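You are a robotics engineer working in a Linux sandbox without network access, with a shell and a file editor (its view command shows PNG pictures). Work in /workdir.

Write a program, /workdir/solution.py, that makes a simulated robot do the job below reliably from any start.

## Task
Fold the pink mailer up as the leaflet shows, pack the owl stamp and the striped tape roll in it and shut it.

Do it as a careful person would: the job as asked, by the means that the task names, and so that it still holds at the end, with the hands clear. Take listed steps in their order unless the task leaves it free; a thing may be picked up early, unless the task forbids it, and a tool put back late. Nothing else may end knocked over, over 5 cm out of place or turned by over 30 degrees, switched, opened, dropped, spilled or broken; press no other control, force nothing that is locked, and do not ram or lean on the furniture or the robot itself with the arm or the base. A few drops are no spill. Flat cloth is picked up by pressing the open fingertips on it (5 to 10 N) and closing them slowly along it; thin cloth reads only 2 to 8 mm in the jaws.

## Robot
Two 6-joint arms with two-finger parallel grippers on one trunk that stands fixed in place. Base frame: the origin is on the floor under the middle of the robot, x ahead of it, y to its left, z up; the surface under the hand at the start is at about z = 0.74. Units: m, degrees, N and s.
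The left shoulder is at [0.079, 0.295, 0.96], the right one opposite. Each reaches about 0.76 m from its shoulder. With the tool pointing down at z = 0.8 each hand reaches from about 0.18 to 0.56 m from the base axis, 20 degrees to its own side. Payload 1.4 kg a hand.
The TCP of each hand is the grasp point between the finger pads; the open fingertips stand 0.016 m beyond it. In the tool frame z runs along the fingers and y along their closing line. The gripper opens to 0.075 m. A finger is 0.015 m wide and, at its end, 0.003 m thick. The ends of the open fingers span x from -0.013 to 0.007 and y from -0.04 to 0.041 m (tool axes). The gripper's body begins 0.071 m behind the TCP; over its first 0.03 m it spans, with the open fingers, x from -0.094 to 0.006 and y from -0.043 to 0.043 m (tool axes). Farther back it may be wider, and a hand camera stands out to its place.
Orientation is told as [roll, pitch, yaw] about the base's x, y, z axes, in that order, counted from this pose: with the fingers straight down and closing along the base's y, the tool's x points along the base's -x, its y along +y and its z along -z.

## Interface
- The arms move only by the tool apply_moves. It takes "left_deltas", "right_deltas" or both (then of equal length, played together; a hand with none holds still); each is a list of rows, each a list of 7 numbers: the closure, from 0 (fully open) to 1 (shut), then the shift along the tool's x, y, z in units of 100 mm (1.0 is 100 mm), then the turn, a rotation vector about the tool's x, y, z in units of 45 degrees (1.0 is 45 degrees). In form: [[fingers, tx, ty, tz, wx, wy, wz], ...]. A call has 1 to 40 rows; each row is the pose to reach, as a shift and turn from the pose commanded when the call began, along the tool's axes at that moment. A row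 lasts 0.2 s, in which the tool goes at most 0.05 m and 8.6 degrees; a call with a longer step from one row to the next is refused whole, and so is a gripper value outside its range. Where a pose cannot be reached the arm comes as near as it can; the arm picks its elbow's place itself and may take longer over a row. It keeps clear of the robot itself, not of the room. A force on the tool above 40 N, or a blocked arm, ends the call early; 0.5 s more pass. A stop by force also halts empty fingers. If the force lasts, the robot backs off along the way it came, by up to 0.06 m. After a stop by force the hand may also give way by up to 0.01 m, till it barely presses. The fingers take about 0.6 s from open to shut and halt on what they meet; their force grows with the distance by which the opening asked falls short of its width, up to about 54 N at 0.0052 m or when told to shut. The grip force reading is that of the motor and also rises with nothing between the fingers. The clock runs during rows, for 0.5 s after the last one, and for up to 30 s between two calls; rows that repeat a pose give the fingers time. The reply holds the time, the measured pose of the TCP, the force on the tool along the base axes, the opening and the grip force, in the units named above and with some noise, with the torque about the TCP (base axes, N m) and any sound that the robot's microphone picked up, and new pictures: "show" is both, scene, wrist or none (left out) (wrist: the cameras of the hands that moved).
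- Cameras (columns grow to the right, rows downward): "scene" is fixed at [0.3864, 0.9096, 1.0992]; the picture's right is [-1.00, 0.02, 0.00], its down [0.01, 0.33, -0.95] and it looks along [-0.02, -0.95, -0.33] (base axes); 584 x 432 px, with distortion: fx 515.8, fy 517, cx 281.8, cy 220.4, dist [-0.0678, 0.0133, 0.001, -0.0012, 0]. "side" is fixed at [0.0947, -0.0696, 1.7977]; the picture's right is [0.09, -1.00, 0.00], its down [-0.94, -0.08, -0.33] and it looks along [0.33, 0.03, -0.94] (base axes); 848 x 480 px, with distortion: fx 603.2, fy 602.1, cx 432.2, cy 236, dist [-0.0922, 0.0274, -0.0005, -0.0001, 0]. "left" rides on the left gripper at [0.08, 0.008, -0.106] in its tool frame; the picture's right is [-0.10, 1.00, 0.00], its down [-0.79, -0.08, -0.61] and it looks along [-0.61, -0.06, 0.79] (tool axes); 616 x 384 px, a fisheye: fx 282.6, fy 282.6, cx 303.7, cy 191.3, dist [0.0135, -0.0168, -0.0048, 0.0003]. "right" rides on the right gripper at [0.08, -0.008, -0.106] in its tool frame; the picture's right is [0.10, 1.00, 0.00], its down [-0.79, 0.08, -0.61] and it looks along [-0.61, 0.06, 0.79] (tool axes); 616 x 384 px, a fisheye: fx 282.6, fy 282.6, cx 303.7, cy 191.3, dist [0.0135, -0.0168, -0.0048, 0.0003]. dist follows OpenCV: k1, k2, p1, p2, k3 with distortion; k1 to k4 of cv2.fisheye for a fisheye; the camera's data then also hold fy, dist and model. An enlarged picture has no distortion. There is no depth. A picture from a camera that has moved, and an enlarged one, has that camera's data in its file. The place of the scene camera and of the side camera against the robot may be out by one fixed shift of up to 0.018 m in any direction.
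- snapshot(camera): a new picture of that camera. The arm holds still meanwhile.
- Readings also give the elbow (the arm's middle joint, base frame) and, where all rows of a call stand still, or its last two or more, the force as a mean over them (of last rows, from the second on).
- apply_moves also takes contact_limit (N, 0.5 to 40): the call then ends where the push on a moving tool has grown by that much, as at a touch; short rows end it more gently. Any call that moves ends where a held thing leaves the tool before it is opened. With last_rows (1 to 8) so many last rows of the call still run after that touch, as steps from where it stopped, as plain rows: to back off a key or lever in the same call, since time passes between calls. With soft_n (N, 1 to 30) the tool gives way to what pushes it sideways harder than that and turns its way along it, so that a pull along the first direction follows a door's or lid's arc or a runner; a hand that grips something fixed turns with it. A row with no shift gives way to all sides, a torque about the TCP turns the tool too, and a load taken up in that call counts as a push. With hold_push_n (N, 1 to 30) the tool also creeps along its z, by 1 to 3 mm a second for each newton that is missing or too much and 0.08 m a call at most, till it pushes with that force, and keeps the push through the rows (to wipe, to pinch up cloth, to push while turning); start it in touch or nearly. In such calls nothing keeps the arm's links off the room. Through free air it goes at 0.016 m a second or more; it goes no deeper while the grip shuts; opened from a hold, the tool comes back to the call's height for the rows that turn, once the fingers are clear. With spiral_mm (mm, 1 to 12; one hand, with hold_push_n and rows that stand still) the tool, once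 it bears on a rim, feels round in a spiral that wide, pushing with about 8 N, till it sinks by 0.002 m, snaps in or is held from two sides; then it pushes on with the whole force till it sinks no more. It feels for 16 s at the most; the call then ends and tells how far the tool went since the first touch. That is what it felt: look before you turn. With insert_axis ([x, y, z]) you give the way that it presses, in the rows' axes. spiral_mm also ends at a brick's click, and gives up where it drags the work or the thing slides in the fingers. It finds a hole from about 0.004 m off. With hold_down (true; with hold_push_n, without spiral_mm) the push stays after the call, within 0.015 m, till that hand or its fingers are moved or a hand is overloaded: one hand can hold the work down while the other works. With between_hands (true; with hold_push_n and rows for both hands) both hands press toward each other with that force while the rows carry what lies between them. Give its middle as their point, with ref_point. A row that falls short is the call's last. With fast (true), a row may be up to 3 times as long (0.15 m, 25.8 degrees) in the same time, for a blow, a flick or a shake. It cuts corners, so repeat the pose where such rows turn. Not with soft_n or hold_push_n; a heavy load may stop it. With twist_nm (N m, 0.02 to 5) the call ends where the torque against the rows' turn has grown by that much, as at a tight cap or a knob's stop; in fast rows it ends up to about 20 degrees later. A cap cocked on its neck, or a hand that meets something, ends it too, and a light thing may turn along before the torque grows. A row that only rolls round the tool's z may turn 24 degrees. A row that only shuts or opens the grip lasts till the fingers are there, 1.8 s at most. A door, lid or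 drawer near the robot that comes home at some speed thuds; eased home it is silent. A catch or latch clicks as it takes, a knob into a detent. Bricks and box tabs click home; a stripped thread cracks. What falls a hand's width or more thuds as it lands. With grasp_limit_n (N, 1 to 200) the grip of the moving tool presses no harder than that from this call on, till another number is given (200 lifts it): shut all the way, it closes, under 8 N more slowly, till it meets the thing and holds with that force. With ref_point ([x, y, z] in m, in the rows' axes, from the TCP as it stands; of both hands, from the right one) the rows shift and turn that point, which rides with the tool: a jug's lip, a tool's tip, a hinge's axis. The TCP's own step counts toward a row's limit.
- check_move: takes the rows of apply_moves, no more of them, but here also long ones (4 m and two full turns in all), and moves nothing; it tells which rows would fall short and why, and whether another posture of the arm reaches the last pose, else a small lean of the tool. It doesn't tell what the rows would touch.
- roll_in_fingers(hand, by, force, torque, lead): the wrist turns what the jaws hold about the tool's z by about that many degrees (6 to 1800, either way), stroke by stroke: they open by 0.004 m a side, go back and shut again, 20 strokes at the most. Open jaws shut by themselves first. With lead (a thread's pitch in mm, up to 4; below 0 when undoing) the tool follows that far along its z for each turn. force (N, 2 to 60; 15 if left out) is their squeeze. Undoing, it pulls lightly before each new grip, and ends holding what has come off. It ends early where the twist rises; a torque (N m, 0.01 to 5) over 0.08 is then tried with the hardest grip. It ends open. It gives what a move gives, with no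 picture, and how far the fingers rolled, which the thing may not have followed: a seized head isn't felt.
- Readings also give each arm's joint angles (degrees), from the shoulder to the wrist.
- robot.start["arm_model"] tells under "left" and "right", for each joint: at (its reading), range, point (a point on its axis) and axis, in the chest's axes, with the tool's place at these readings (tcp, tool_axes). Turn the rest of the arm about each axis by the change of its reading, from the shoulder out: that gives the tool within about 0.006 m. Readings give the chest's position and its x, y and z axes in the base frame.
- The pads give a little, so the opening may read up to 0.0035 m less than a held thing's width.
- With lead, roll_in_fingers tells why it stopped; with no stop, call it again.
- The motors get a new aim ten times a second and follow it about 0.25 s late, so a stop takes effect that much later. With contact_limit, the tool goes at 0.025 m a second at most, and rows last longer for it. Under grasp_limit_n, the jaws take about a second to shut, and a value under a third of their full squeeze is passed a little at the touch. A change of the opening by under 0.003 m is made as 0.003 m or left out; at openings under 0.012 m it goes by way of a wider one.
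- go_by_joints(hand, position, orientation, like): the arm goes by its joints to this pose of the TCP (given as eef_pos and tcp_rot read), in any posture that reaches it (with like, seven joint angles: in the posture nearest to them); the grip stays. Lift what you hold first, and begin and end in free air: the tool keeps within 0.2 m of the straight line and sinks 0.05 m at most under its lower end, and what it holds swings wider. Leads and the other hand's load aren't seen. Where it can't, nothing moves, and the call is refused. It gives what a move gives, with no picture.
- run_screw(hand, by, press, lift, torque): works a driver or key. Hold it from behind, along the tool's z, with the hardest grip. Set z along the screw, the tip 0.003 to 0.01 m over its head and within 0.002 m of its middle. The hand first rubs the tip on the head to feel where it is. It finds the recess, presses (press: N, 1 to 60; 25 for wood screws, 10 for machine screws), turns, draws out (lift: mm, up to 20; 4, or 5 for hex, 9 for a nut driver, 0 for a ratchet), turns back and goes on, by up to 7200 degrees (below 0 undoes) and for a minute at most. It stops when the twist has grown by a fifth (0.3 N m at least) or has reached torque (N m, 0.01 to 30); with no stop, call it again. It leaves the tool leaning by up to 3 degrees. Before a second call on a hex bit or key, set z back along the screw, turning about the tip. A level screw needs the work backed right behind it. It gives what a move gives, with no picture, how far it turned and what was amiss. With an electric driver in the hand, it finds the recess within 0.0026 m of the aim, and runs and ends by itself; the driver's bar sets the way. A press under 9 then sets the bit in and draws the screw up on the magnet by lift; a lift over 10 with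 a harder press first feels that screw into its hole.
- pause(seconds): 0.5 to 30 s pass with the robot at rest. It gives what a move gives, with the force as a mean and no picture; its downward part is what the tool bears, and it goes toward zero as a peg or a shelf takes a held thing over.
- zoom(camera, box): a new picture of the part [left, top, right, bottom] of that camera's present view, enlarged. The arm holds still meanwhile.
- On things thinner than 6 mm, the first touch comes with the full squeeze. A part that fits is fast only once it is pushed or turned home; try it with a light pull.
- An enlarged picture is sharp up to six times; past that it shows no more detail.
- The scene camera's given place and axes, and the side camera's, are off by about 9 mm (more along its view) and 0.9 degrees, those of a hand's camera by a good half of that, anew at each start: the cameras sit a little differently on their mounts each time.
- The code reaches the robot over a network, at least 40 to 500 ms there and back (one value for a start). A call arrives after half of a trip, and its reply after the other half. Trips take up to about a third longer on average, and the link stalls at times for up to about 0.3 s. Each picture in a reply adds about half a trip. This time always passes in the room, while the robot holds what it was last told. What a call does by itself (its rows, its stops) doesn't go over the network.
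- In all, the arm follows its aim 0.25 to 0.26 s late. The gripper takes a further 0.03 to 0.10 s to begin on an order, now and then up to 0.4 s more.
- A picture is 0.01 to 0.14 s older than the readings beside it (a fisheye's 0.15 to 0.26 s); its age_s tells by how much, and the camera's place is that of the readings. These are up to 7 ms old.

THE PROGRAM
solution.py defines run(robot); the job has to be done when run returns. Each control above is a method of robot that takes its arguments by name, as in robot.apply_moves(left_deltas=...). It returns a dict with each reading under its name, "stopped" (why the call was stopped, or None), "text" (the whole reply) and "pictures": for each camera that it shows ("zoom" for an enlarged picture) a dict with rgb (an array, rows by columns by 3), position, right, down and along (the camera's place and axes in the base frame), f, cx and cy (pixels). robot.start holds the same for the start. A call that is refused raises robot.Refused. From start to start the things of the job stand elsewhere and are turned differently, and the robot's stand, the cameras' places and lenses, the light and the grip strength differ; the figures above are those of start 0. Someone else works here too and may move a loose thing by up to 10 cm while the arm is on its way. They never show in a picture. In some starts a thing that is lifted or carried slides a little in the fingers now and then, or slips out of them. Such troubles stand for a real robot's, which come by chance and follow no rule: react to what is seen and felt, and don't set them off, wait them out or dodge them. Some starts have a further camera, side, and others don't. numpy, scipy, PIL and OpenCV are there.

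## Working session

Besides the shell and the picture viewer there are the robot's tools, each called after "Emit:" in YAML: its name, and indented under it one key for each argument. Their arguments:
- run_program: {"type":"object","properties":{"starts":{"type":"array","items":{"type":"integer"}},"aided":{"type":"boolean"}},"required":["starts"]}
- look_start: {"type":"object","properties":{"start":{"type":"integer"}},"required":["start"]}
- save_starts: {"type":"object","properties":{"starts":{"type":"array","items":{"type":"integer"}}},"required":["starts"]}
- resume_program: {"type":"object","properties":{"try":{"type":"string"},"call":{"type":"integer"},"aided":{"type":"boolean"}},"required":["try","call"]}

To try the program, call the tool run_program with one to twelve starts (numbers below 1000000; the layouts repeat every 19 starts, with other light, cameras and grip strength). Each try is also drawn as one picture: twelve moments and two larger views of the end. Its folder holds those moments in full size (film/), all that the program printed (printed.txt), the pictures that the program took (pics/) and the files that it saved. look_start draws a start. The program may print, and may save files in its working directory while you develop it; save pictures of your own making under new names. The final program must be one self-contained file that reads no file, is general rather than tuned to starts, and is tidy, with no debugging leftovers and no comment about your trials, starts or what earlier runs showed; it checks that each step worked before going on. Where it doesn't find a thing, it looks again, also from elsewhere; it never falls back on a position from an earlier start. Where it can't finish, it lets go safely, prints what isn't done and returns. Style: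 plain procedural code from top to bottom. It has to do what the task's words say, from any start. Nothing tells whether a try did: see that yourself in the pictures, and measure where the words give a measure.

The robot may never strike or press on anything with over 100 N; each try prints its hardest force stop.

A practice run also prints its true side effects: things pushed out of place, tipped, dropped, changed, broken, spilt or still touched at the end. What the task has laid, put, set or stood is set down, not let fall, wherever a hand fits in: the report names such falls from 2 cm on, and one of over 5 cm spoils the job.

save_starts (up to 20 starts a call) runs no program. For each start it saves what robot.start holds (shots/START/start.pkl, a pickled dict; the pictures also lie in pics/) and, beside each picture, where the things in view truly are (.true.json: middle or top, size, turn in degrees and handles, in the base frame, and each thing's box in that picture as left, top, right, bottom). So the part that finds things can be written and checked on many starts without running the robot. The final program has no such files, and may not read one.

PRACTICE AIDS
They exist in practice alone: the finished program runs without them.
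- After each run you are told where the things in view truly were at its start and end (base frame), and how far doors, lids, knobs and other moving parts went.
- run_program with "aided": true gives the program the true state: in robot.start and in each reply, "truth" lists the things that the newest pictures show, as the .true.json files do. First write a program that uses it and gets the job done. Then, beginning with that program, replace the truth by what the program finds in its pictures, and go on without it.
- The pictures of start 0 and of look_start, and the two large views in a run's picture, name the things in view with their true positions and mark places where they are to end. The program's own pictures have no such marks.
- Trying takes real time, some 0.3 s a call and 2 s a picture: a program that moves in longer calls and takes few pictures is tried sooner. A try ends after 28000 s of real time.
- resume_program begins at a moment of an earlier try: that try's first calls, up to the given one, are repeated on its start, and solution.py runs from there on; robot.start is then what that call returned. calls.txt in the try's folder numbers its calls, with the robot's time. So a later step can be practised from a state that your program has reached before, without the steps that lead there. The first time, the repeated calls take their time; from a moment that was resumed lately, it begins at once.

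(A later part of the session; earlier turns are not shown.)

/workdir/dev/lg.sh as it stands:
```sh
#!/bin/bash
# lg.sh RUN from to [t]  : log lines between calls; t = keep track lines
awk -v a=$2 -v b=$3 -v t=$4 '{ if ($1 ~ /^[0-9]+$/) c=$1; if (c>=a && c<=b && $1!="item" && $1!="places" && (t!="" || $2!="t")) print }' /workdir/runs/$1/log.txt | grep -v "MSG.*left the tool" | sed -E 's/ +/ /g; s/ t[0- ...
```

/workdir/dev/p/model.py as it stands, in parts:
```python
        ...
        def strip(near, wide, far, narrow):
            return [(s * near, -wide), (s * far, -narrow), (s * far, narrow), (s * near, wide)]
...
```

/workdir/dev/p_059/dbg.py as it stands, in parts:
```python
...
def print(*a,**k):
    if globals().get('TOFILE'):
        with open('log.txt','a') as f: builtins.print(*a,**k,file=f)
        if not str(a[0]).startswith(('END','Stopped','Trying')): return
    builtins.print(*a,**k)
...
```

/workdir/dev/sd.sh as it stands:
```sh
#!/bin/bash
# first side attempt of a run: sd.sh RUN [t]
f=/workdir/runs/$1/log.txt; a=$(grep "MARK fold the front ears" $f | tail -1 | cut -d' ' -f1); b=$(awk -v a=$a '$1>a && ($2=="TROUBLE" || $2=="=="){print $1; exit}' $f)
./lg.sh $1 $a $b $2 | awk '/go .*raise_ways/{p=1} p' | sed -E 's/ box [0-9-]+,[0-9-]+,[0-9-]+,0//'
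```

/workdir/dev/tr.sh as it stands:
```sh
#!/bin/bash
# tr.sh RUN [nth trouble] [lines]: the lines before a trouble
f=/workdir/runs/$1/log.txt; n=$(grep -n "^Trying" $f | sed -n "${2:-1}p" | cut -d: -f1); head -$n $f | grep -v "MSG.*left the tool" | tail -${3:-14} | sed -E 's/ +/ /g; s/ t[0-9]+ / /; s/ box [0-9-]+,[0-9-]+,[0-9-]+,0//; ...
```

```bash
cd /workdir/dev; for r in 76 91; do echo "#### $r"; W=120 ./sd.sh 060_start$r t | sed -E 's/ o[0-9.]+ g[0-9]+//' | awk '/see .*bw|go .*side_ways/{p=1} p' | tail -42; done
```

```text
#### 76
478 t [-179 0 81] l[-175.8 -1.6 78] F[0.8 0 1] low=17.1 lwt=11.6 liw=39.9 rbe=84.9
479 t [-162 0 82] l[-160.2 -1.4 80.8] F[1 -0 0.9] low=28.5 lwt=10.3 liw=36 rbe=85.9
480 t [-148 0 93] l[-146.6 -0.1 92.2] F[0.7 0 0.7] low=38.5 lwt=9.8 liw=35.1
481 t [-132 0 101] l[-132.3 0.4 101] F[0.8 0.1 0.6] low=48.3 lwt=9.3 liw=34
482 t [-120 0 99] l[-121 2.4 100.2] F[0.9 -0 -0] low=55.6 lwt=8.6 liw=33.4
483 t [-109 0 94] l[-106.6 1.2 96.2] F[0.9 -0.4 -0.2] low=65.8 lwt=7.9 liw=32.6
484 t [-98 0 89] l[-96.4 -0.2 89.6] F[0.8 -0.3 -0.7] low=76 lwt=6.6 liw=29.1
485 t [-87 0 81] l[-86.1 -0.3 83.3] F[1 0.4 -2] low=86.2 lwt=5.4 liw=25.4
486 t [-81 0 82] l[-77.9 -2.2 80.2] F[2.6 0.2 -2.8] low=90.4 lwt=9.3 liw=29.3
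487 t [-73 0 81] l[-70.9 -4.3 76.3] F[3.5 0 -4] lbe=92.3 lwt=24.6 liw=38.7 rbe=86.9
488 t [-69 0 77] l[-70.6 -4.3 74.4] F[2.9 0 -4.7] bw=88.3 lbe=93.2 lwt=29.5
489 t [-67 0 72] l[-69.8 -4.5 71.7] F[2.2 0.2 -5.6] lwt=38.4
490 t [-65 0 67] l[-66.5 -5 65.7] F[2.1 -0.3 -5.4] lbe=92.5 lwt=64.3 liw=35.3
491 t [-65 0 62] l[-60.6 -5.8 62] F[1.2 -0.2 -5.2] lbe=91.1 lwt=66.3 liw=39.7
492 t [-67 0 57] l[-62.4 -5.4 59.1] F[1.1 0.3 -5.8] lwt=69.1 liw=47.9
493 t [-69 0 52] l[-64.5 -5.2 51.6] F[0.8 -0.4 -3.7] lwt=93.9 liw=42.4
494 t [-65 0 58] l[-60.4 -6.3 51.3] F[0 -1.8 0.2] fw=91.2 lfe=97.5 low=88.8 lwt=89.8 liw=36.
495 t [-64 0 66] l[-59.1 -13.5 58.9] F[-0 -1 2.2] low=84.8 lwt=79.7 liw=34.5 rbe=89.6
496 t [-49 0 68] l[-49.1 -11.4 64.6] F[0.3 -0.1 0.5] lwt=71.1 liw=30.6
497 t [-35 0 72] l[-36.9 -3.5 71.5] F[-0 -0.1 1.3] low=80 lwt=68 liw=28.7
498 t [-33 0 56] l[-35 1.7 58.4] F[-0 0.2 -0.3] low=79.2 lwt=77.6 liw=32.7
499 t [-36 0 40] l[-36.3 3.2 45.6] F[0 1.2 -3.3] low=83.3 lwt=72.3 liw=49.5
500 t [-42 0 30] l[-41.9 9.3 39] F[-0.6 1.2 -5.7] low=85.3 liw=57 llw=-2.4
501 t [-50 0 21] l[-46.8 0.2 19.6] F[-0.4 -0.1 -2.3] lfe=93.4 low=89.5 lwt=95 liw=52.1
502 t [-59 0 15] l[-58.1 -0 16.1] F[-1.2 1 -4] low=90.4 lwt=98.8 liw=60.2
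504 scrape [-64 0 14] g3.4 l[-62.6 2 16] F[-0.8 0.8 -2.8] bw=89 lfe=91.5 lbe=90.6 lwt=85.2 l
506 scrape [-69 0 13] g1.3 l[-69.3 3.4 16.3] F[-0.5 0.5 -2.1] lfe=89.4 lbe=89.4 low=89.2 lwt
507 scrape [-75 0 13] g0.5 l[-73.4 1.5 14.8] F[-0.4 0.7 -2] low=89.7 lwt=69.8 liw=106.2
508 scrape [-81 0 13] g5.7 l[-77.7 4.4 16.7] F[-0.6 0.5 -2.5] liw=109.8
512 slide 9.8 4 g19.5 l[-81.1 -3.3 13.5] F[0.1 1.5 -5] bw=90 low=90.2 liw=110.5 rfe=89.9 rbe
522 slide 9.4 4 g4.8 l[-82.4 5.2 23.2] F[-0.2 1.8 -7.8] fw=90.7 lwt=69.3 liw=109.5 rfe=88.9
 MSG 523 ['heard: click']
523 slide 9.4 7 g2.2 l[-82.2 2.5 16.2] F[0.5 -0.4 -5.5] lwt=80.4 liw=99.9
527 see l0.84/0.84 sc0.82/0.79 e[3 -1 -1] rfe:92/88.6 rbe:84/88.3 low=89.6 liw=99.3 llw=-1.4
 go left room 60/20 cost 0 [6 33 99 48 90 59] press_ways [-0.083 -0.025 0.064] [0 1 0] 0.75 1 0 15
530 see l0.79/0.79 e[3 -1 -1] lwt:88/80 liw:92/99.3 rfe:92/88.2 rbe:84/88.3 l=-1.3 rfe=88.2
534 hold l[-84.8 -23.4 65.1] F[0.6 -0.3 -14.7] low=90.1 lwt=91.9 liw=87.5 rbe=88.2
540 see r0.96/0.96 sc0.88/0.89 l0.85/0.80 e[3 -1 -1] lwt:88/91.8 liw:92/87.6 rfe:93/89.4 rbe:84/88.1 
540 == MARK lock the sides cpu67 fw=90.6 bw=90.1 l=-1.3 lfe=89.6 lbe=89.5 low=89.6 lwt=91.8 liw=87.6 
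 tray [428 -120 -12] [0.08 0.22 0.86] None
 move [0.386 0.143 -126.74] -> [0.393 0.216 -94.305] room 16 cost 12/5 n117 from None
 go left room 73/73 cost 0 [9 27 116 36 89 63] carry_ways front wall -0.04 -1 0
#### 91
439 t [-191 -14 66] l[-189.3 -13.9 65.3] F[1.4 -0.3 0.6] low=6.9 lwt=11.6 liw=40.1
440 t [-179 -14 81] l[-175.1 -18.4 78.5] F[0.6 0 1.1] low=15 lwt=12.7 liw=42.2
441 t [-162 -14 82] l[-160.8 -12.2 82.1] F[0.6 -0.4 1.2] low=27.5 lwt=10.7 liw=37.4
442 t [-148 -14 93] l[-147.4 -13.3 93.5] F[0.5 -0.1 0.4] low=37.7 lwt=9.6 liw=35.4
443 t [-132 -14 101] l[-131.9 -13.6 101.4] F[0.5 -0.2 0.5] low=46.8
444 t [-120 -14 99] l[-119.9 -12.7 99.8] F[0.6 -0.2 0.2] low=54.5 lwt=8.9 liw=34.8
445 t [-109 -14 94] l[-108.2 -12.8 95] F[0.5 -0.4 0.3] low=63.2 lwt=8.3 liw=34.1
446 t [-98 -14 89] l[-95.9 -14 90.4] F[0.6 -0 -0.5] low=75.5 lwt=5.9 liw=28.9
447 t [-88 -14 81] l[-87.7 -14.4 83.7] F[1.2 0.9 -2.6] lbe=88.7 low=84.1 lwt=5.4 liw=27.1
448 t [-81 -14 82] l[-77.1 -18.5 79.9] F[2.4 0.6 -2.9] lbe=90.2 low=90.4 lwt=8.8 liw=29.2 rb
449 t [-73 -14 81] l[-70.9 -19.7 77.4] F[3.1 0.1 -4.2] lwt=16.9 liw=39.8 rbe=79.3
450 t [-69 -14 77] l[-68.8 -19.7 75.4] F[2.7 0.7 -5.3] bw=87.4 lbe=90.8 lwt=24.1 liw=40.8
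451 t [-67 -14 72] l[-67.7 -19.8 71.7] F[2 1 -6.3] lwt=36.1
452 t [-65 -14 67] l[-65.4 -20 66.1] F[1.8 0.3 -6] lwt=54.4 liw=39.6
453 t [-65 -14 62] l[-60.8 -21.4 61.2] F[0.5 -0.3 -4.7] low=89.6 lwt=66.8 liw=38.5
454 t [-67 -14 57] l[-61.6 -21.5 57.2] F[0.2 0 -4.5] low=90.4 lwt=79.3
455 t [-69 -14 52] l[-63.9 -21.5 53.4] F[0.4 0.5 -4.1] lwt=92 liw=36.4
456 t [-65 -14 58] l[-61.3 -22.7 53.4] F[-1 -1.7 -0.1] lfe=89 low=87.2 lwt=89 liw=33.1
457 t [-64 -14 66] l[-61.3 -26.3 60.4] F[-1 -1.9 2.2] lfe=88.4 low=83.9 lwt=79.4 liw=31
458 t [-49 -14 68] l[-52.6 -25.9 65] F[-0.1 -0.1 -0.4] lwt=72.5 liw=28.3
459 t [-35 -14 72] l[-37.1 -14.4 74.4] F[0.3 0.7 -1.2] low=79.1 lwt=67.8 liw=25.9
460 t [-33 -14 56] l[-33.2 -13.2 57.8] F[0.1 1 -2.3] low=81.2 lwt=78.3 liw=29.7
461 t [-36 -14 40] l[-33.1 -12.7 42.5] F[-0.3 1.3 -3.4] fw=85.6 lfe=98.4 low=87.3 lwt=76.3 l
462 t [-42 -14 30] l[-40.9 -11.7 31] F[-0.6 0.4 -2.1] lfe=89.1 lbe=89.4 lwt=89.2
463 t [-50 -14 21] l[-47.3 -12 23.1] F[-0.7 0.6 -2.3] lbe=90.1 low=89.6 lwt=98.1 liw=44.8
464 t [-59 -14 15] l[-58.5 -10.6 17.4] F[-0.8 0.9 -2.8] lfe=89.8 low=90.2 lwt=98.7 liw=59.4 
465 scrape [-64 -14 14] g7.6 l[-62.2 -10.1 18.2] F[-0.5 1.8 -4] lfe=90.6 lwt=89.4 liw=73
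467 scrape [-69 -14 13] g5.5 l[-67.3 -8.1 18.8] F[-0.5 1.4 -3.6] lfe=90 lwt=79.5 liw=87.3
469 scrape [-75 -14 13] g3.8 l[-73.6 -5.3 19.7] F[-0.4 1.1 -3.6] bw=86.7 lfe=90.5 lwt=70.6 l
471 scrape [-81 -14 13] g3.4 l[-79.7 -2.2 21] F[-0.3 0.5 -3.2] lfe=89.5 lbe=89.5 low=89.7 lwt
 MSG 472 ['heard: click']
472 slide 9.8 4 g3.6 l[-83.8 -3 15.2] F[-0 1.2 -5.7] fw=88.4 bw=87.8 lwt=82 liw=98.4
473 slide 9.8 7 g3.5 l[-83.7 -4.1 12.2] F[-0 -0 -6]
478 see l0.84/0.81 sc0.80/0.81 si0.93/0.95 e[-13 -1 -1] liw=97.5
 go left room 46/35 cost 0 [10 25 111 45 90 84] press_ways [-0.083 -0.025 0.064] [0 1 0] 0.75 1 0 15
481 see l1.00/1.00 e[-13 -1 -1] lwt:88/81.8 liw:92/97.4
483 hold l[-84 -26.8 63.6] F[0.1 0.4 -13.1] lwt=91.2 liw=88.2
490 see r0.88/0.89 sc0.89/0.89 si0.94/0.94 l1.00/0.96 e[-12 -1 -1] lwt:88/91.2 liw:91/88.2 rfe=90.5
490 == MARK lock the sides cpu80 fw=88.5 bw=88.1 lfe=89.4 lbe=89.4 low=89.5 lwt=91.2 liw=88.2 rfe=90.
 tray [498 -112 -63] [0.16 0.99 0.24 0.61] None
 move [0.389 0.109 -105.559] -> [0.453 0.163 -110.192] room 23 cost 11/6 n48 from 9 cost 16
 go left room 64/64 cost 0 [33 26 117 38 90 -72] carry_ways front wall -0.04 1 0
```

```bash
cd /workdir/dev; for r in 76 91 84; do echo "#### $r"; W=135 ./tr.sh 060_start$r 1 24; done
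```

```text
#### 76
585 t [200 -14 48] r[200.9 -14.9 47.6] F[-1.3 0 0.8] box 412,222,-63,2 fw=89.4 row=1.5 rwt=7.5 riw=34.2
586 t [191 -14 66] r[189.8 -16.6 63.6] F[-0.9 -0.1 1] box 412,222,-63,1 row=8.3 rwt=9.9 riw=37.6
587 t [179 -14 81] r[176.5 -19.2 77.5] F[-0.5 0.4 1.2] fw=88.3 row=15.9 rwt=11.5 riw=39.9
588 t [162 -14 82] r[160.3 -12.6 81.7] F[-0.6 -0 1.3] row=26.8 rwt=10.7 riw=37.6
589 t [148 -14 93] r[147.3 -12.5 93.9] F[-0.5 -0.3 1] box 412,222,-63,1 row=36.9 rwt=9.8 riw=35.8
590 t [132 -14 101] r[132.9 -12.6 103.5] F[-0.7 -0.4 0.4] box 412,222,-63,1 row=45.1
591 t [120 -14 99] r[120.6 -12.5 106] F[-1.2 0.4 -1.4] box 412,222,-63,1 row=52
592 t [109 -14 94] r[106 -12.8 97.8] F[-1.1 0.4 -1.4] box 412,222,-63,1 row=62.5 rwt=8.3 riw=34.1
593 t [98 -14 89] r[95.7 -13.2 94.4] F[-1.5 1.2 -2.8] o2.2 g0 box 412,222,-63,1 row=71.1 rwt=7.5 riw=32.2
594 t [87 -14 81] r[85.4 -13.2 79.7] F[-0.9 0.3 -1.9] o15.5 g0 rbe=89 row=84.8 rwt=5.2 riw=26
595 t [81 -14 82] r[77 -16.8 77.5] F[-2 -0.1 -2.6] o19.8 g0 rfe=90 rbe=90.1 row=90.4 rwt=6.2 riw=24.5
596 t [73 -14 81] r[72.2 -17.4 75.5] F[-3 -0.3 -4.5] o28.4 g0 rwt=14 riw=36.9
597 t [69 -14 77] r[72.3 -17.4 73.3] F[-2.3 -0.6 -5.4] o32.8 g0 rwt=16.8 riw=39.7
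598 t [67 -14 72] r[72.1 -17.8 71.5] F[-2 0.3 -6.8] o35.6 g0 rwt=21.7
599 t [65 -14 67] r[68.4 -18.2 67.1] F[-2 0.1 -7.1] o27.7 g0 rwt=43.2 riw=38.3
600 t [65 -14 62] r[63.3 -19.7 60.4] F[-0.9 -0.2 -6] o27.7 g1 rwt=71 riw=34.4
601 t [67 -14 57] r[60.3 -21.4 51.6] F[0.3 -0.9 -3.5] o24.8 g1 rwt=91.8
602 t [69 -14 52] r[63.9 -21.5 49.4] F[0.2 -1 -2.2] o22.0 g2 box 411,222,-63,1 row=88.8 rwt=97.9 riw=36
603 t [65 -14 58] r[61.5 -23.3 50] F[1.3 -1.8 -0.3] o29.2 g0 box 411,222,-63,1 fw=88.8 rfe=89.3 rbe=89.3 row=87.9 rwt=94.1 riw=32.3
604 t [64 -14 66] r[64.1 -26.1 57.7] F[0.7 -1 0.2] o32.4 g0 box 411,222,-63,1 row=82 rwt=83.3 riw=29.3
605 t [49 -14 68] r[55 -24.1 63.6] F[-0 0.4 -0.5] o47.5 g0 box 411,222,-63,1 row=79.9 rwt=76.5 riw=26.8
606 t [35 -14 72] r[38.9 -8.7 79.7] F[-0.4 0.6 -0.9] o63.7 g0 box 411,222,-63,1 row=73.4 rwt=68.4 riw=23.9
607 t [33 -14 56] r[35.2 -7.5 70.3] F[-1.2 1.7 -4.3] o60.8 g1 fw=88 row=76.5 rwt=73.1
Trying again to lock the sides: the right hand is held up
#### 91
530 t [179 0 81] r[175.1 -2.2 81.8] F[-0.6 -0.5 0.7] low=90.2 row=13.3 rwt=12.4 riw=46.3
531 t [162 0 82] r[161.8 0.8 79.4] F[0.9 -2.2 2.3] box 468,165,-110,1 row=19
532 t [148 0 93] r[148.9 -0 95.2] F[-0.9 -0.2 0.4] box 468,165,-110,1 row=29.5 rwt=11.5 riw=44.9
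533 t [132 0 101] r[131 0.2 104.7] F[-0.8 -0 -0.2] row=40.8 riw=44.4
534 t [120 0 99] r[118.4 1.2 103.3] F[-1 0.1 -0.9] low=89.6 row=48.4 riw=45.3
535 t [109 0 94] r[107 0.5 96.8] F[-1.1 0 -1.2] rbe=85.6 row=58.6 rwt=10.2 riw=43.1
536 t [98 0 89] r[98.2 0.6 90.2] F[-1.2 0.1 -1.5] o1.8 g0 rbe=87.1 row=70.6 rwt=7.6 riw=36.9
537 t [88 0 81] r[86.5 -1.2 80.9] F[-1.4 0.4 -1.8] o14.6 g0 rbe=88.9 row=85.6 rwt=4.6 riw=28.6
538 t [81 0 82] r[81.7 -4.6 75.9] F[-3 0.6 -2.6] o21.2 g0 rbe=90.1 row=90.4 rwt=7.5 riw=27.2
539 t [73 0 81] r[78.7 -5.3 74.9] F[-4.9 1.2 -5] o26.8 g0 rwt=11.4 riw=30.3
540 t [69 0 77] r[78 -5.4 74.3] F[-4.9 1.7 -6.6] o31.4 g0 low=90.1 rbe=90.6 rwt=14.4 riw=33.8
541 t [67 0 72] r[77.9 -5.5 71.8] F[-4.6 2.3 -8.1] o34.2 g0 rwt=20.5 riw=35.2
542 t [65 0 67] r[76 -5.2 69.4] F[-6.1 3 -9.1] o28.4 g0 rwt=41 riw=32.9
543 t [65 0 62] r[63.7 -6.6 60.8] F[-2.8 0.9 -5.7] o28.6 g0 rwt=78.1 riw=36.2
544 t [67 0 57] r[59.2 -9.6 56.3] F[-0.7 0.3 -4.1] o25.6 g1 rwt=81.8 riw=41.1
545 t [69 0 52] r[62 -8.4 53] F[-0.6 0.4 -2.8] o21.6 g2 row=89.9 rwt=96.1
546 t [65 0 58] r[59.1 -9.3 53.6] F[0.6 -0.2 -2.1] o28.6 g0 rfe=90 rbe=90 row=87.6 rwt=91 riw=37.1
547 t [64 0 66] r[59.4 -7.8 60.3] F[1.3 -1.1 0.2] o31.6 g0 rfe=89 rbe=89.3 row=83.9 rwt=82 riw=35.5
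548 t [49 0 68] r[52.6 -6.9 67.9] F[-0.1 0 -0.4] o47.6 g0 row=79.8 rwt=72.4 riw=31.1
549 t [35 0 72] r[35.7 -0.1 78.6] F[-0.8 1 -0.9] o63.6 g0 row=77.8 rwt=65.4 riw=28.4
550 t [33 0 56] r[32.3 -0.1 57.3] F[0.2 0.4 -1] o60.6 g0 row=81.2 rwt=78.4 riw=33
551 t [36 0 40] r[32.6 0.5 49.1] F[-0.1 1.3 -2.7] o54.8 g0 row=85.2 riw=38.6
552 t [42 0 30] r[34.9 2.6 48.5] F[-0.2 2.1 -4.9] o48.8 g0 rfe=89.8 rbe=89.8 row=90.2 riw=35.9
Trying again to lock the sides: the right hand is held up
#### 84
448 t [-217 -14 16] l[-214.5 -16.6 14.3] F[-0.2 -0.2 0.4]
449 t [-212 -14 31] l[-213.3 -16 29.1] F[0.6 0.4 0.7] low=0.9 lwt=1.9 liw=20.5
450 t [-200 -14 48] l[-201.7 -11.7 50.6] F[1.9 0.6 -0.3] low=2.4 lwt=7.8 liw=33.4 rbe=76.4
451 t [-191 -14 66] l[-189.8 -14 65.4] F[1.2 0.1 0.4] low=8.3 lwt=10.3 liw=37.8
452 t [-179 -14 81] l[-175.4 -18.7 79.2] F[0.4 -0 1] low=17.2 lwt=11.5 liw=39
453 t [-162 -14 82] l[-161.7 -11.9 82] F[0.5 -0.1 1] low=27.7 lwt=10.2 liw=35.3
454 t [-148 -14 93] l[-147.6 -12.9 93.8] F[0.7 0.1 0.3] low=37.7 lwt=9.5 liw=34.1
455 t [-132 -14 101] l[-132.9 -12.3 101] F[0.4 -0.6 0.9] low=46.5
456 t [-120 -14 99] l[-119.6 -12.8 100.6] F[0.8 -0.2 -0.3] low=54.7 lwt=9 liw=33.6
457 t [-109 -14 94] l[-108.9 -13.6 96.5] F[1.5 0.6 -1.8] low=62.7 lwt=8.1 liw=32.6
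458 t [-98 -14 89] l[-96.5 -12.2 90.6] F[1.1 0.3 -2] o1.9 g0 low=74.3 lwt=6.5 liw=28.8
459 t [-88 -14 81] l[-86.1 -13.8 81.8] F[1.1 0.3 -2.2] o14.6 g0 low=86.2 lwt=4.6 liw=23.4
460 t [-81 -14 82] l[-79.3 -16.9 79.5] F[2.1 -0.2 -2.5] o19.5 g0 low=90.4 lwt=7.1
461 t [-73 -14 81] l[-74.5 -18.1 77.8] F[3.5 -0.2 -4.6] o29.1 g0 lbe=91.4 lwt=15.7 liw=34.7 rbe=77.4
462 t [-69 -14 77] l[-72 -18.7 75.7] F[3 0.1 -6] o32.9 g0 lwt=25.9 liw=36.5
463 t [-67 -14 72] l[-71.2 -18.6 72.8] F[2.9 1.2 -8.5] o36.0 g0 lwt=38.4 liw=35.7
464 t [-65 -14 67] l[-66.7 -19.3 66.4] F[1.9 0.1 -7] o28.5 g0 lwt=70.8 liw=33 rbe=77.9
465 t [-65 -14 62] l[-61.9 -24.4 58.9] F[-0.1 -0.7 -4.1] o26.4 g3 lfe=90.6 lbe=89.6 low=85.1 lwt=81 liw=41.4
467 t [-67 -14 57] l[-63.2 -22.7 56.9] F[-0.2 -0.6 -3.7] o26.0 g2 lfe=89.4 lbe=89 low=86.5 lwt=87.2 liw=36.8
468 t [-69 -14 52] l[-63.9 -23 54] F[-0.1 0.3 -4.1] o21.1 g2 low=87.9 lwt=89.6 liw=47.9
469 t [-65 -14 58] l[-61.8 -23.9 54.5] F[-1.6 -1.5 -0.1] o28.5 g1 low=87.4 liw=40.2
470 t [-64 -14 66] l[-62 -31.1 59.7] F[-1.6 -0.9 1.8] o31.3 g0 low=84.3 lwt=82.7 liw=35.3
471 t [-49 -14 68] l[-54.4 -30.8 60.7] F[-0.1 0.5 0.1] o47.1 g0 lbe=88.5 low=83.2 lwt=80.6 liw=32.7
Trying again to lock the sides: the left hand is held up
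```

```bash
cd /workdir/dev; for r in 93 94; do echo "#### $r"; W=135 ./tr.sh 060_start$r 1 $([ $r = 93 ] && echo 20 || echo 40) | sed -E 's/ box [0-9,-]+//'; done
```

```text
#### 93
452 t [179 -14 81] r[177.3 -16 77.5] F[-1.1 -0.2 0.7] row=10.5 rwt=13.1 riw=46.6
453 t [162 -14 82] r[159.4 -14.1 80.4] F[-1 -0.2 0.8] lbe=88.3 row=20.7
454 t [148 -14 93] r[147.1 -14 90.6] F[-0.9 0.1 0.9] row=29.6 rwt=12.3
455 t [132 -14 101] r[130.4 -15 102] F[-0.7 -0.2 0.5] lbe=88.8 row=41.3 rwt=11.1 riw=44.5
456 t [120 -14 99] r[118.8 -14.5 101.3] F[-0.9 0.4 -0.4] row=43.9 rwt=12.4 riw=50.7
457 t [109 -14 94] r[107.8 -12.3 98.5] F[-1 0.7 -1.2] row=48.1 riw=56.8
458 t [98 -14 89] r[96.1 -13.6 91.2] F[-0.9 0.3 -1.5] o1.9 g0 row=58.7 riw=59.5
459 t [88 -14 81] r[85.1 -13.6 87.5] F[-1.2 1 -3.2] o14.7 g0 row=63.6 riw=67.5
460 t [81 -14 82] r[72 -14.7 82.7] F[-2 0.3 -4.1] o20.6 g0 row=70.3 rwt=11.8 riw=76
461 t [73 -14 81] r[61.6 -15 80.5] F[-2.5 0.4 -6.5] o27.5 g0 row=72 rwt=12.9 riw=96.4
462 t [69 -14 77] r[62.4 -14.7 79] F[-2.3 1.1 -8.7] o33.4 g0 rfe=86.2 rbe=93.1 row=68.2 riw=104.6
463 t [67 -14 72] r[72.7 -13.9 73.9] F[-3.5 2.5 -11] o36.3 g0 rfe=84.3 row=56.5 rwt=10.5 riw=107.8
464 t [65 -14 67] r[93.3 -13.8 60.7] F[-6.7 2.6 -11.1] o28.0 g1 rfe=81.6 row=40.7 riw=111.8
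465 t [65 -14 62] r[93.6 -14.3 60.3] F[-7 2.7 -10.9] o28.0 g2
466 t [67 -14 57] r[94.9 -14.2 60] F[-6.8 3.2 -11.4] o25.3 g1
467 t [69 -14 52] r[93.7 -13.1 59.9] F[-6.2 4.1 -12.3] o22.1 g0 rfe=86.1 row=41.7
468 t [65 -14 58] r[90.5 -12.8 61] F[-5.5 4 -12.4] o28.2 g0 rfe=90.2 row=42.6 rwt=9.5 riw=112.7
469 t [64 -14 66] r[88.3 -12 62.4] F[-4.7 2.6 -9.1] o30.9 g0 bw=87.7 rfe=96.2 rbe=95.4 row=43.8
470 t [49 -14 68] r[78.7 -10.4 64.8] F[-4.6 2.6 -7.6] o47.4 g1 rfe=98.3 rbe=97.8 row=45.3 rwt=8.4 riw=113.2
Trying again to lock the sides: the right hand is held up
#### 94
461 see l0.96/0.96 sc0.83/0.87 r0.92/0.89 e[-6 5 1] lwt:88/90.7 rfe:93/89.5
 go right room 25/23 cost 4 [17 75 42 44 53 -10] side_ways right -0.014 1 30 30
463 see r0.85/0.85 e[-6 5 1] lwt:88/90.7 rfe:93/89.5
467 t [216 -14 18] r[216.2 -13.9 12.4] F[0.1 0.1 0.3]
468 t [211 -14 33] r[210.8 -14.4 30.6] F[-0.1 0.4 0.8] row=2.7 rwt=2 riw=20.3
469 t [200 -14 48] r[200.9 -13.3 52.4] F[-1.2 0.9 0.2] row=5.5 rwt=6.5 riw=29.8
470 t [191 -14 66] r[190.7 -15.4 65.1] F[-1.2 0.1 0.5] row=8 rwt=9.7 riw=36.4
471 t [179 -14 81] r[178.6 -16.2 78.1] F[-1.1 -0.1 0.8] row=11.7 rwt=12.8 riw=41.8
472 t [162 -14 82] r[159.2 -10.9 82.4] F[-0.9 -0.7 0.9] row=22.8 riw=42.4
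473 t [148 -14 93] r[146 -12.7 92.7] F[-0.6 -0.7 0.8] row=31
474 t [132 -14 101] r[129.9 -13.8 100.5] F[-0.1 -0.7 0.6] rbe=81.7 row=39 riw=44.9
475 t [120 -14 99] r[121.2 -13.6 101.8] F[-0.8 -0 -0.2] rbe=82.2 row=41.2 riw=49.6
476 t [109 -14 94] r[108.9 -13.7 95.3] F[-0.7 -0.4 -0.3] row=40.6 riw=64.8
477 t [98 -14 89] r[96.3 -14.3 90.2] F[-0.9 0.1 -0.8] o1.9 g0 rbe=83.1 row=44.2 rwt=11.8 riw=74.8
478 t [87 -14 81] r[85.4 -14.4 84.6] F[-1.1 0.6 -1.8] o14.7 g0 row=46.8 riw=84.5
479 t [81 -14 82] r[70.7 -18.6 75.5] F[-1.5 -0.2 -1.5] o20.6 g1 rbe=83.8 row=48.5 rwt=10.5 riw=99.5
480 t [73 -14 81] r[62.8 -20.7 70.1] F[-1.9 -1.1 -2] o26.7 g0 row=44.5 riw=110.9
481 t [69 -14 77] r[62.1 -20.4 69.4] F[-1.3 -1.2 -2.1] o33.8 g0 rbe=82.5 row=41 riw=111.9
482 t [67 -14 72] r[64.3 -19.6 67.6] F[-1.2 -0.7 -3.4] o33.6 g0 fw=87.6 rbe=82 row=38.5 riw=112.7
483 t [65 -14 67] r[68 -19.9 65.5] F[-2.5 -0.2 -4.3] o28.8 g0 rbe=86.3 row=39.5
484 t [65 -14 62] r[68.5 -19.9 65.5] F[-2.5 0.6 -5.4] o28.8 g0 rbe=85.6
485 t [67 -14 57] r[69.8 -20 63.5] F[-2.4 1.6 -6.5] o25.6 g0 rbe=88.2
486 t [69 -14 52] r[72.3 -19.7 61] F[-2.5 3 -7.7] o22.7 g0 rbe=87.1 rwt=10 riw=113.3
487 t [65 -14 58] r[71.5 -19.6 59.1] F[-2.5 2.8 -7.2] o28.8 g0 rbe=82.8 row=34.6 riw=114.7
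488 t [64 -14 66] r[70.1 -19.3 59.9] F[-1.8 1.3 -3.7] o31.9 g0 rbe=82.1 row=33 riw=115.3
489 t [49 -14 68] r[59.5 -19.3 58.5] F[-1.1 0.1 -0.5] o47.0 g0 row=26.2 rwt=8.5 riw=121.7
490 t [35 -14 72] r[39.5 -14.5 70.1] F[-0.6 0.3 0.4] o63.4 g0 row=28.5 rwt=6.7 riw=118.5
491 t [33 -14 56] r[34.1 -12.6 59.8] F[-0.9 0.7 -1.3] o60.5 g0 rbe=84.5 row=30.7 rwt=7.4 riw=123.3
492 t [36 -14 40] r[37.6 -12.9 48] F[-1.1 1.7 -3.8] o54.6 g0 rbe=87.6 row=29.6 riw=128.9
493 t [42 -14 30] r[49 -11.3 40] F[-2.1 3.1 -5.9] o48.7 g0 rbe=82.4 row=21.4 riw=130.7
494 t [50 -14 21] r[40.9 -12.5 17.5] F[-0.6 1 -2.6] o40.9 g0 bw=88.8 rbe=89.6 row=26 rwt=9.8 riw=154.8
495 t [59 -14 15] r[51.7 -14.3 10.9] F[0 0.7 -1.3] o30.9 g0 rfe=94.6 row=21.4 rwt=0.8 riw=83.5
496 scrape [64 -14 14] g0.0 r[62.5 -14.8 10.2] F[-0.1 -0.2 0.5] o27.9 g0 rfe=92.1
497 scrape [69 -14 13] g0.1 r[68.2 -14.2 10.7] F[-0.1 -0.1 0.7] o21.0 g0
498 scrape [75 -14 13] g0.2 r[74.4 -13.4 10.2] F[-0.3 -0.2 0.8] o16.0 g0
499 scrape [81 -14 13] g0.1 r[79.6 -13.9 8.8] F[-0.2 -0.3 1.2] o9.9 g0 rfe=91.5
502 slide 9.8 4 g0.0 r[83.6 -18.4 10.3] F[-0.1 -0.3 -2.8] o9.7 g0 rfe=90.2
506 slide 9.4 4 g0.0 r[84.2 -18.9 11.2] F[-0.1 -0 -3.3] o9.5 g0
510 see r0.71/0.74 sc0.77/0.78 e[-6 6 0] row:22/21.4 rwt:50/0.7 riw:32/83.4 [21]
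Trying again to lock the sides: the side has sprung open
```

```bash
cd /workdir/dev; cat > rolls.py <<'E'
import sys,re,glob
for run in sys.argv[1:]:
  for d in sorted(glob.glob('/workdir/runs/%s*'%run)):
    A={}; cur=None; out=[]; help=''
    for l in open(d+'/log.txt'):
        if 'MARK' in l: A={k:0 for k in A}
        for k,v in re.findall(r'(?<![\w:])([a-z]+)=(-?[\d.]+)',l): A[k]=float(v)
        m=re.search(r'go (\w+) .*(raise_ways|clamp_ways) (.*)',l)
        if m: help=m[3]
        m=re.search(r'go (\w+) .*\] side_ways (\w+) (.*)',l)
        if m:
            s=m[2][0]; cur=dict(s=s,h=m[1][0],c=m[3],help=help,st={k:A.get(k,0) for k in ('fw','bw',s+'fe',s+'be',s+'ow',s+'wt',s+'iw')},rows=[],end=''); out.append(cur); continue
        if cur:
            s=cur['s']
            if re.match(r'\d+ (t|scrape|slide) ',l): cur['rows'].append([A.get(s+k,0) for k in('ow','wt','iw')])
            if 'click' in l: cur['end']+='C'
            if l.startswith('Trying'): cur['end']+=' '+l.split(': ',1)[1].strip()[:30]; cur=None
            elif 'MARK' in l: cur['end']+=' ok'; cur=None
    for c in out:
        r=c['rows']; 
        print(d[-10:].replace('start',''),c['s'],c['h'],c['c'],'|',c['help'].replace(' back ear','be').replace(' outer wall','ow').replace('front wall','fw'),'|',*['%.0f'%v for v in c['st'].values()],'| n%d'%len(r),*(['iw%.0f'%max(x[2] for x in r[:11]),'top%.0f'%max(x[1] for x in r[:19]),'ow%.0f'%min(x[0] for x in r[19:25])] if len(r)>19 else []),c['end'])
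E
python3 rolls.py 060
```

```text
60_76 l l 0 -1 -30 30 | rightbe 0.093 1 60 88 88 | 92 88 99 90 0 0 17 | n36 iw40 top69 ow79 C ok
60_76 r r -0.014 1 30 30 | fw -0.02 1 -45 10 88 | 91 90 89 88 0 0 18 | n25 iw40 top92 ow73  the right hand is held up
60_76 r r -0.014 1 30 45 | leftow 0.02 -1 60 10 | 91 90 89 89 51 52 20 | n23 iw26 top93 ow51  the right hand is held up
60_76 r r 0 1 30 30 | leftow 0 -1 45 10 | 91 89 92 92 51 53 20 | n25 iw25 top95 ow48  the right hand is held up
60_76 r r -0.014 1 30 30 | leftow -0.02 -1 60 10 | 91 89 90 96 47 57 20 | n25 iw25 top96 ow46  the right hand is held up
60_76 r r 0 -1 30 45 | leftow 0 -1 30 10 | 91 89 88 96 46 59 20 | n26 iw25 top99 ow44  the right hand is held up
60_78 l l -0.014 -1 -30 30 | rightbe 0.093 -1 28 88 88 | 91 88 96 86 0 0 17 | n34 iw41 top80 ow81 C ok
60_78 r r -0.014 1 30 30 | fw -0.02 1 -45 10 88 | 91 89 100 89 0 0 16 | n37 iw42 top72 ow84 C ok
60_79 r r -0.014 1 30 30 | leftbe 0.093 -1 28 88 88 | 88 88 95 91 0 0 16 | n33 iw45 top88 ow77 C ok
60_79 l l -0.014 -1 -30 30 | fw 0.02 -1 45 10 88 | 89 88 94 89 0 0 18 | n33 iw42 top80 ow82 C ok
60_81 l l 0 -1 -30 30 | rightbe 0.093 -1 28 88 88 | 87 88 99 92 0 0 15 | n33 iw44 top80 ow82 C ok
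60_81 r r -0.014 1 30 30 | fw -0.02 1 -45 10 88 | 90 89 92 89 0 0 17 | n35 iw40 top78 ow77 C ok
60_84 l l -0.014 -1 -30 30 | rightbe 0.086 -1 28 76 88 | 88 86 91 90 0 0 17 | n23 iw39 top87 ow83  the left hand is held up
60_84 l l -0.014 -1 -30 45 | rightbe 0.093 -1 28 76 88 | 88 88 89 88 50 50 23 | n23 iw30 top106 ow48  the left hand is held up
60_84 l l 0 -1 -30 30 | rightbe 0.086 -1 36 76 88 | 88 88 91 90 50 59 23 | n23 iw27 top109 ow48  the left hand is held up
60_84 l l 0 -1 -30 45 | rightbe 0.093 -1 36 76 88 | 88 88 91 90 50 61 22 | n18  a move was cut short: stopped 
60_84 l l -0.014 -1 -30 30 | rightbe 0.086 -1 28 76 88 | 88 88 91 90 50 62 22 | n17  a move was cut short: stopped 
60_85 l l 0 -1 -30 30 | rightbe 0.093 -1 28 88 88 | 89 88 92 90 0 0 18 | n34 iw39 top85 ow80 C ok
60_85 r r -0.014 1 30 30 | fw -0.02 1 -45 10 88 | 89 89 102 90 0 0 16 | n35 iw43 top80 ow77 C ok
60_88 l l -0.014 -1 -30 30 | rightbe 0.093 -1 28 76 88 | 88 87 91 89 0 0 16 | n33 iw46 top83 ow80 C ok
60_88 r r 0 1 30 30 | leftow 0.02 -1 60 10 | 88 88 92 80 0 0 18 | n33 iw40 top84 ow81 C ok
60_91 l l -0.014 -1 -30 30 | rightbe 0.093 -1 28 76 88 | 85 87 91 88 0 0 16 | n35 iw42 top79 ow79 C ok
60_91 r r 0 -1 30 30 | leftow 0 -1 30 10 | 90 88 90 79 0 0 16 | n27 iw48 top82 ow78  the right hand is held up
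60_91 r r 0 -1 20 30 | leftow -0.02 -1 15 10 | 90 88 90 90 51 49 24 | n25 iw30 top92 ow45  the right hand is held up
60_91 r r 0 -1 30 45 | leftow 0 -1 30 10 | 90 88 93 91 43 56 24 | n25 iw29 top94 ow45  the right hand is held up
60_91 r r 0 1 30 30 | leftow 0 -1 45 10 | 91 88 92 91 45 57 24 | n23 iw29 top96 ow48  the right hand is held up
60_91 r r 0 1 30 45 | leftow -0.02 -1 45 10 | 91 88 93 92 48 57 24 | n24 iw29 top96 ow44  the right hand is held up
60_93 r r -0.014 1 30 30 | leftbe 0.093 -1 28 88 88 | 86 87 93 96 0 0 16 | n23 iw60 top13 ow42  the right hand is held up
60_93 r r -0.014 1 30 45 | leftbe 0.093 -1 28 76 88 | 87 87 93 98 36 1 67 | n23 iw99 top8 ow35  the right hand is held up
60_93 r r -0.014 1 30 30 | leftbe 0.093 -1 36 88 88 | 88 87 81 98 36 2 68 | n23 iw101 top8 ow33  the right hand is held up
60_93 r r -0.014 1 30 45 | leftbe 0.086 -1 36 76 88 | 88 86 86 98 36 2 70 | n23 iw100 top7 ow31  the right hand is held up
60_93 r r -0.014 1 30 30 | leftbe 0.086 -1 36 88 88 | 89 88 87 98 34 2 74 | n23 iw102 top6 ow34  the right hand is held up
60_94 l l -0.014 -1 -30 30 | rightbe 0.093 -1 28 76 88 | 86 86 92 88 0 0 17 | n37 iw42 top81 ow78 C ok
60_94 r r -0.014 1 30 30 | fw -0.045 1 -30 10 88 | 88 87 90 79 0 0 17 | n35 iw75 top13 ow26  the side has sprung open
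60_94 r r -0.014 1 30 45 | fw -0.02 1 -45 10 88 | 88 89 90 90 21 1 84 | n14  the right hand is held up
60_94 r r -0.014 1 30 30 | leftow 0.02 -1 60 10 | 88 89 90 90 18 1 81 | n14  the right hand is held up
60_94 r r -0.028 1 20 30 | leftow 0 -1 45 10 | 88 89 90 90 18 1 80 | n14  the right hand is held up
60_94 r r 0 1 30 30 | leftow -0.02 -1 45 10 | 89 89 88 90 18 -0 76 | n14  the right hand is held up
```

```bash
cd /workdir/dev; W=200 ./sd.sh 060_start93 t | head -22; grep "MARK fold the front ears" ../runs/060_start93/log.txt | tail -1; ls ../runs/060_start93/ | grep -E "v04[4-8]"; ls ../runs/060_start93/film; grep -E "^(44|45|46)[0-9]" ../runs/060_start93/calls.txt | cut -c1-60 | sed -n '1p;10p;16p;20p'
```

```text
 go left room 48/25 cost 0 [8 29 110 30 98 42] raise_ways left back ear 0.093 -1 28 88 88
434 see l0.87/0.87 e[5 5 1]
436 clamped l[-86.1 66.2 48.3] F[0.2 -0.1 -0.7] o1.9 g59
437 raised [-86 29 44] l[-86.8 27.1 44] F[-0.7 1.9 -10] o1.9 g58 bw=87.2 lbe=87.6
441 see l0.79/0.82 sc1.00/0.99 si1.00/0.99 r0.99/0.92 e[4 5 0] bw:87/87.2 rbe:99/95.8 [212]
 go right room 26/25 cost 3 [17 63 66 27 55 -3] side_ways right -0.014 1 30 30
443 see r0.95/0.95 e[4 5 0] rbe:99/95.8
448 t [217 -14 17] r[215.5 -13.6 15] F[0.3 0.2 0.5] o0.0 g45
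449 t [211 -14 32] r[213 -15.1 34.6] F[-0.7 0.2 0.3] o0.0 g45 row=2.5 rwt=2.4 riw=21.4
450 t [200 -14 48] r[204.2 -11.3 50.6] F[-1.9 0.4 0.3] o0.0 g45 row=1.6 rwt=7.4 riw=32.8
451 t [191 -14 66] r[190.5 -12.7 67.5] F[-1.6 -0.2 0.2] o0.0 g45 row=5.7 rwt=11.5 riw=40.9
452 t [179 -14 81] r[177.3 -16 77.5] F[-1.1 -0.2 0.7] o0.0 g45 row=10.5 rwt=13.1 riw=46.6
453 t [162 -14 82] r[159.4 -14.1 80.4] F[-1 -0.2 0.8] o0.0 g46 lbe=88.3 row=20.7
454 t [148 -14 93] r[147.1 -14 90.6] F[-0.9 0.1 0.9] o0.0 g46 row=29.6 rwt=12.3
455 t [132 -14 101] r[130.4 -15 102] F[-0.7 -0.2 0.5] o0.0 g46 lbe=88.8 row=41.3 rwt=11.1 riw=44.5
456 t [120 -14 99] r[118.8 -14.5 101.3] F[-0.9 0.4 -0.4] o0.0 g45 row=43.9 rwt=12.4 riw=50.7
457 t [109 -14 94] r[107.8 -12.3 98.5] F[-1 0.7 -1.2] o0.0 g45 row=48.1 riw=56.8
458 t [98 -14 89] r[96.1 -13.6 91.2] F[-0.9 0.3 -1.5] o1.9 g0 row=58.7 riw=59.5
459 t [88 -14 81] r[85.1 -13.6 87.5] F[-1.2 1 -3.2] o14.7 g0 row=63.6 riw=67.5
460 t [81 -14 82] r[72 -14.7 82.7] F[-2 0.3 -4.1] o20.6 g0 row=70.3 rwt=11.8 riw=76
461 t [73 -14 81] r[61.6 -15 80.5] F[-2.5 0.4 -6.5] o27.5 g0 row=72 rwt=12.9 riw=96.4
462 t [69 -14 77] r[62.4 -14.7 79] F[-2.3 1.1 -8.7] o33.4 g0 rfe=86.2 rbe=93.1 row=68.2 riw=104.6
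431 == MARK fold the front ears in cpu107 t826 box 420,134,-54,0 fw=86.1 bw=41.7 lfe=93 lbe=88.1 liw=16.8 rfe=92.7 rbe=95.8 riw=16.5
v0441_left.jpg
v0441_right.jpg
v0441_scene.jpg
v0441_side.jpg
v0443_right.jpg
v0481_left.jpg
v0481_right.jpg
v0481_scene.jpg
v0481_side.jpg
v0483_left.jpg
00_0s.png
01_36s.png
02_84s.png
03_125s.png
04_206s.png
05_295s.png
06_465s.png
07_635s.png
08_775s.png
09_911s.png
10_1123s.png
11_1257s.png
440 850.0 s zoom
449 865.8 s apply_moves
455 876.5 s apply_moves
459 882.4 s apply_moves
```

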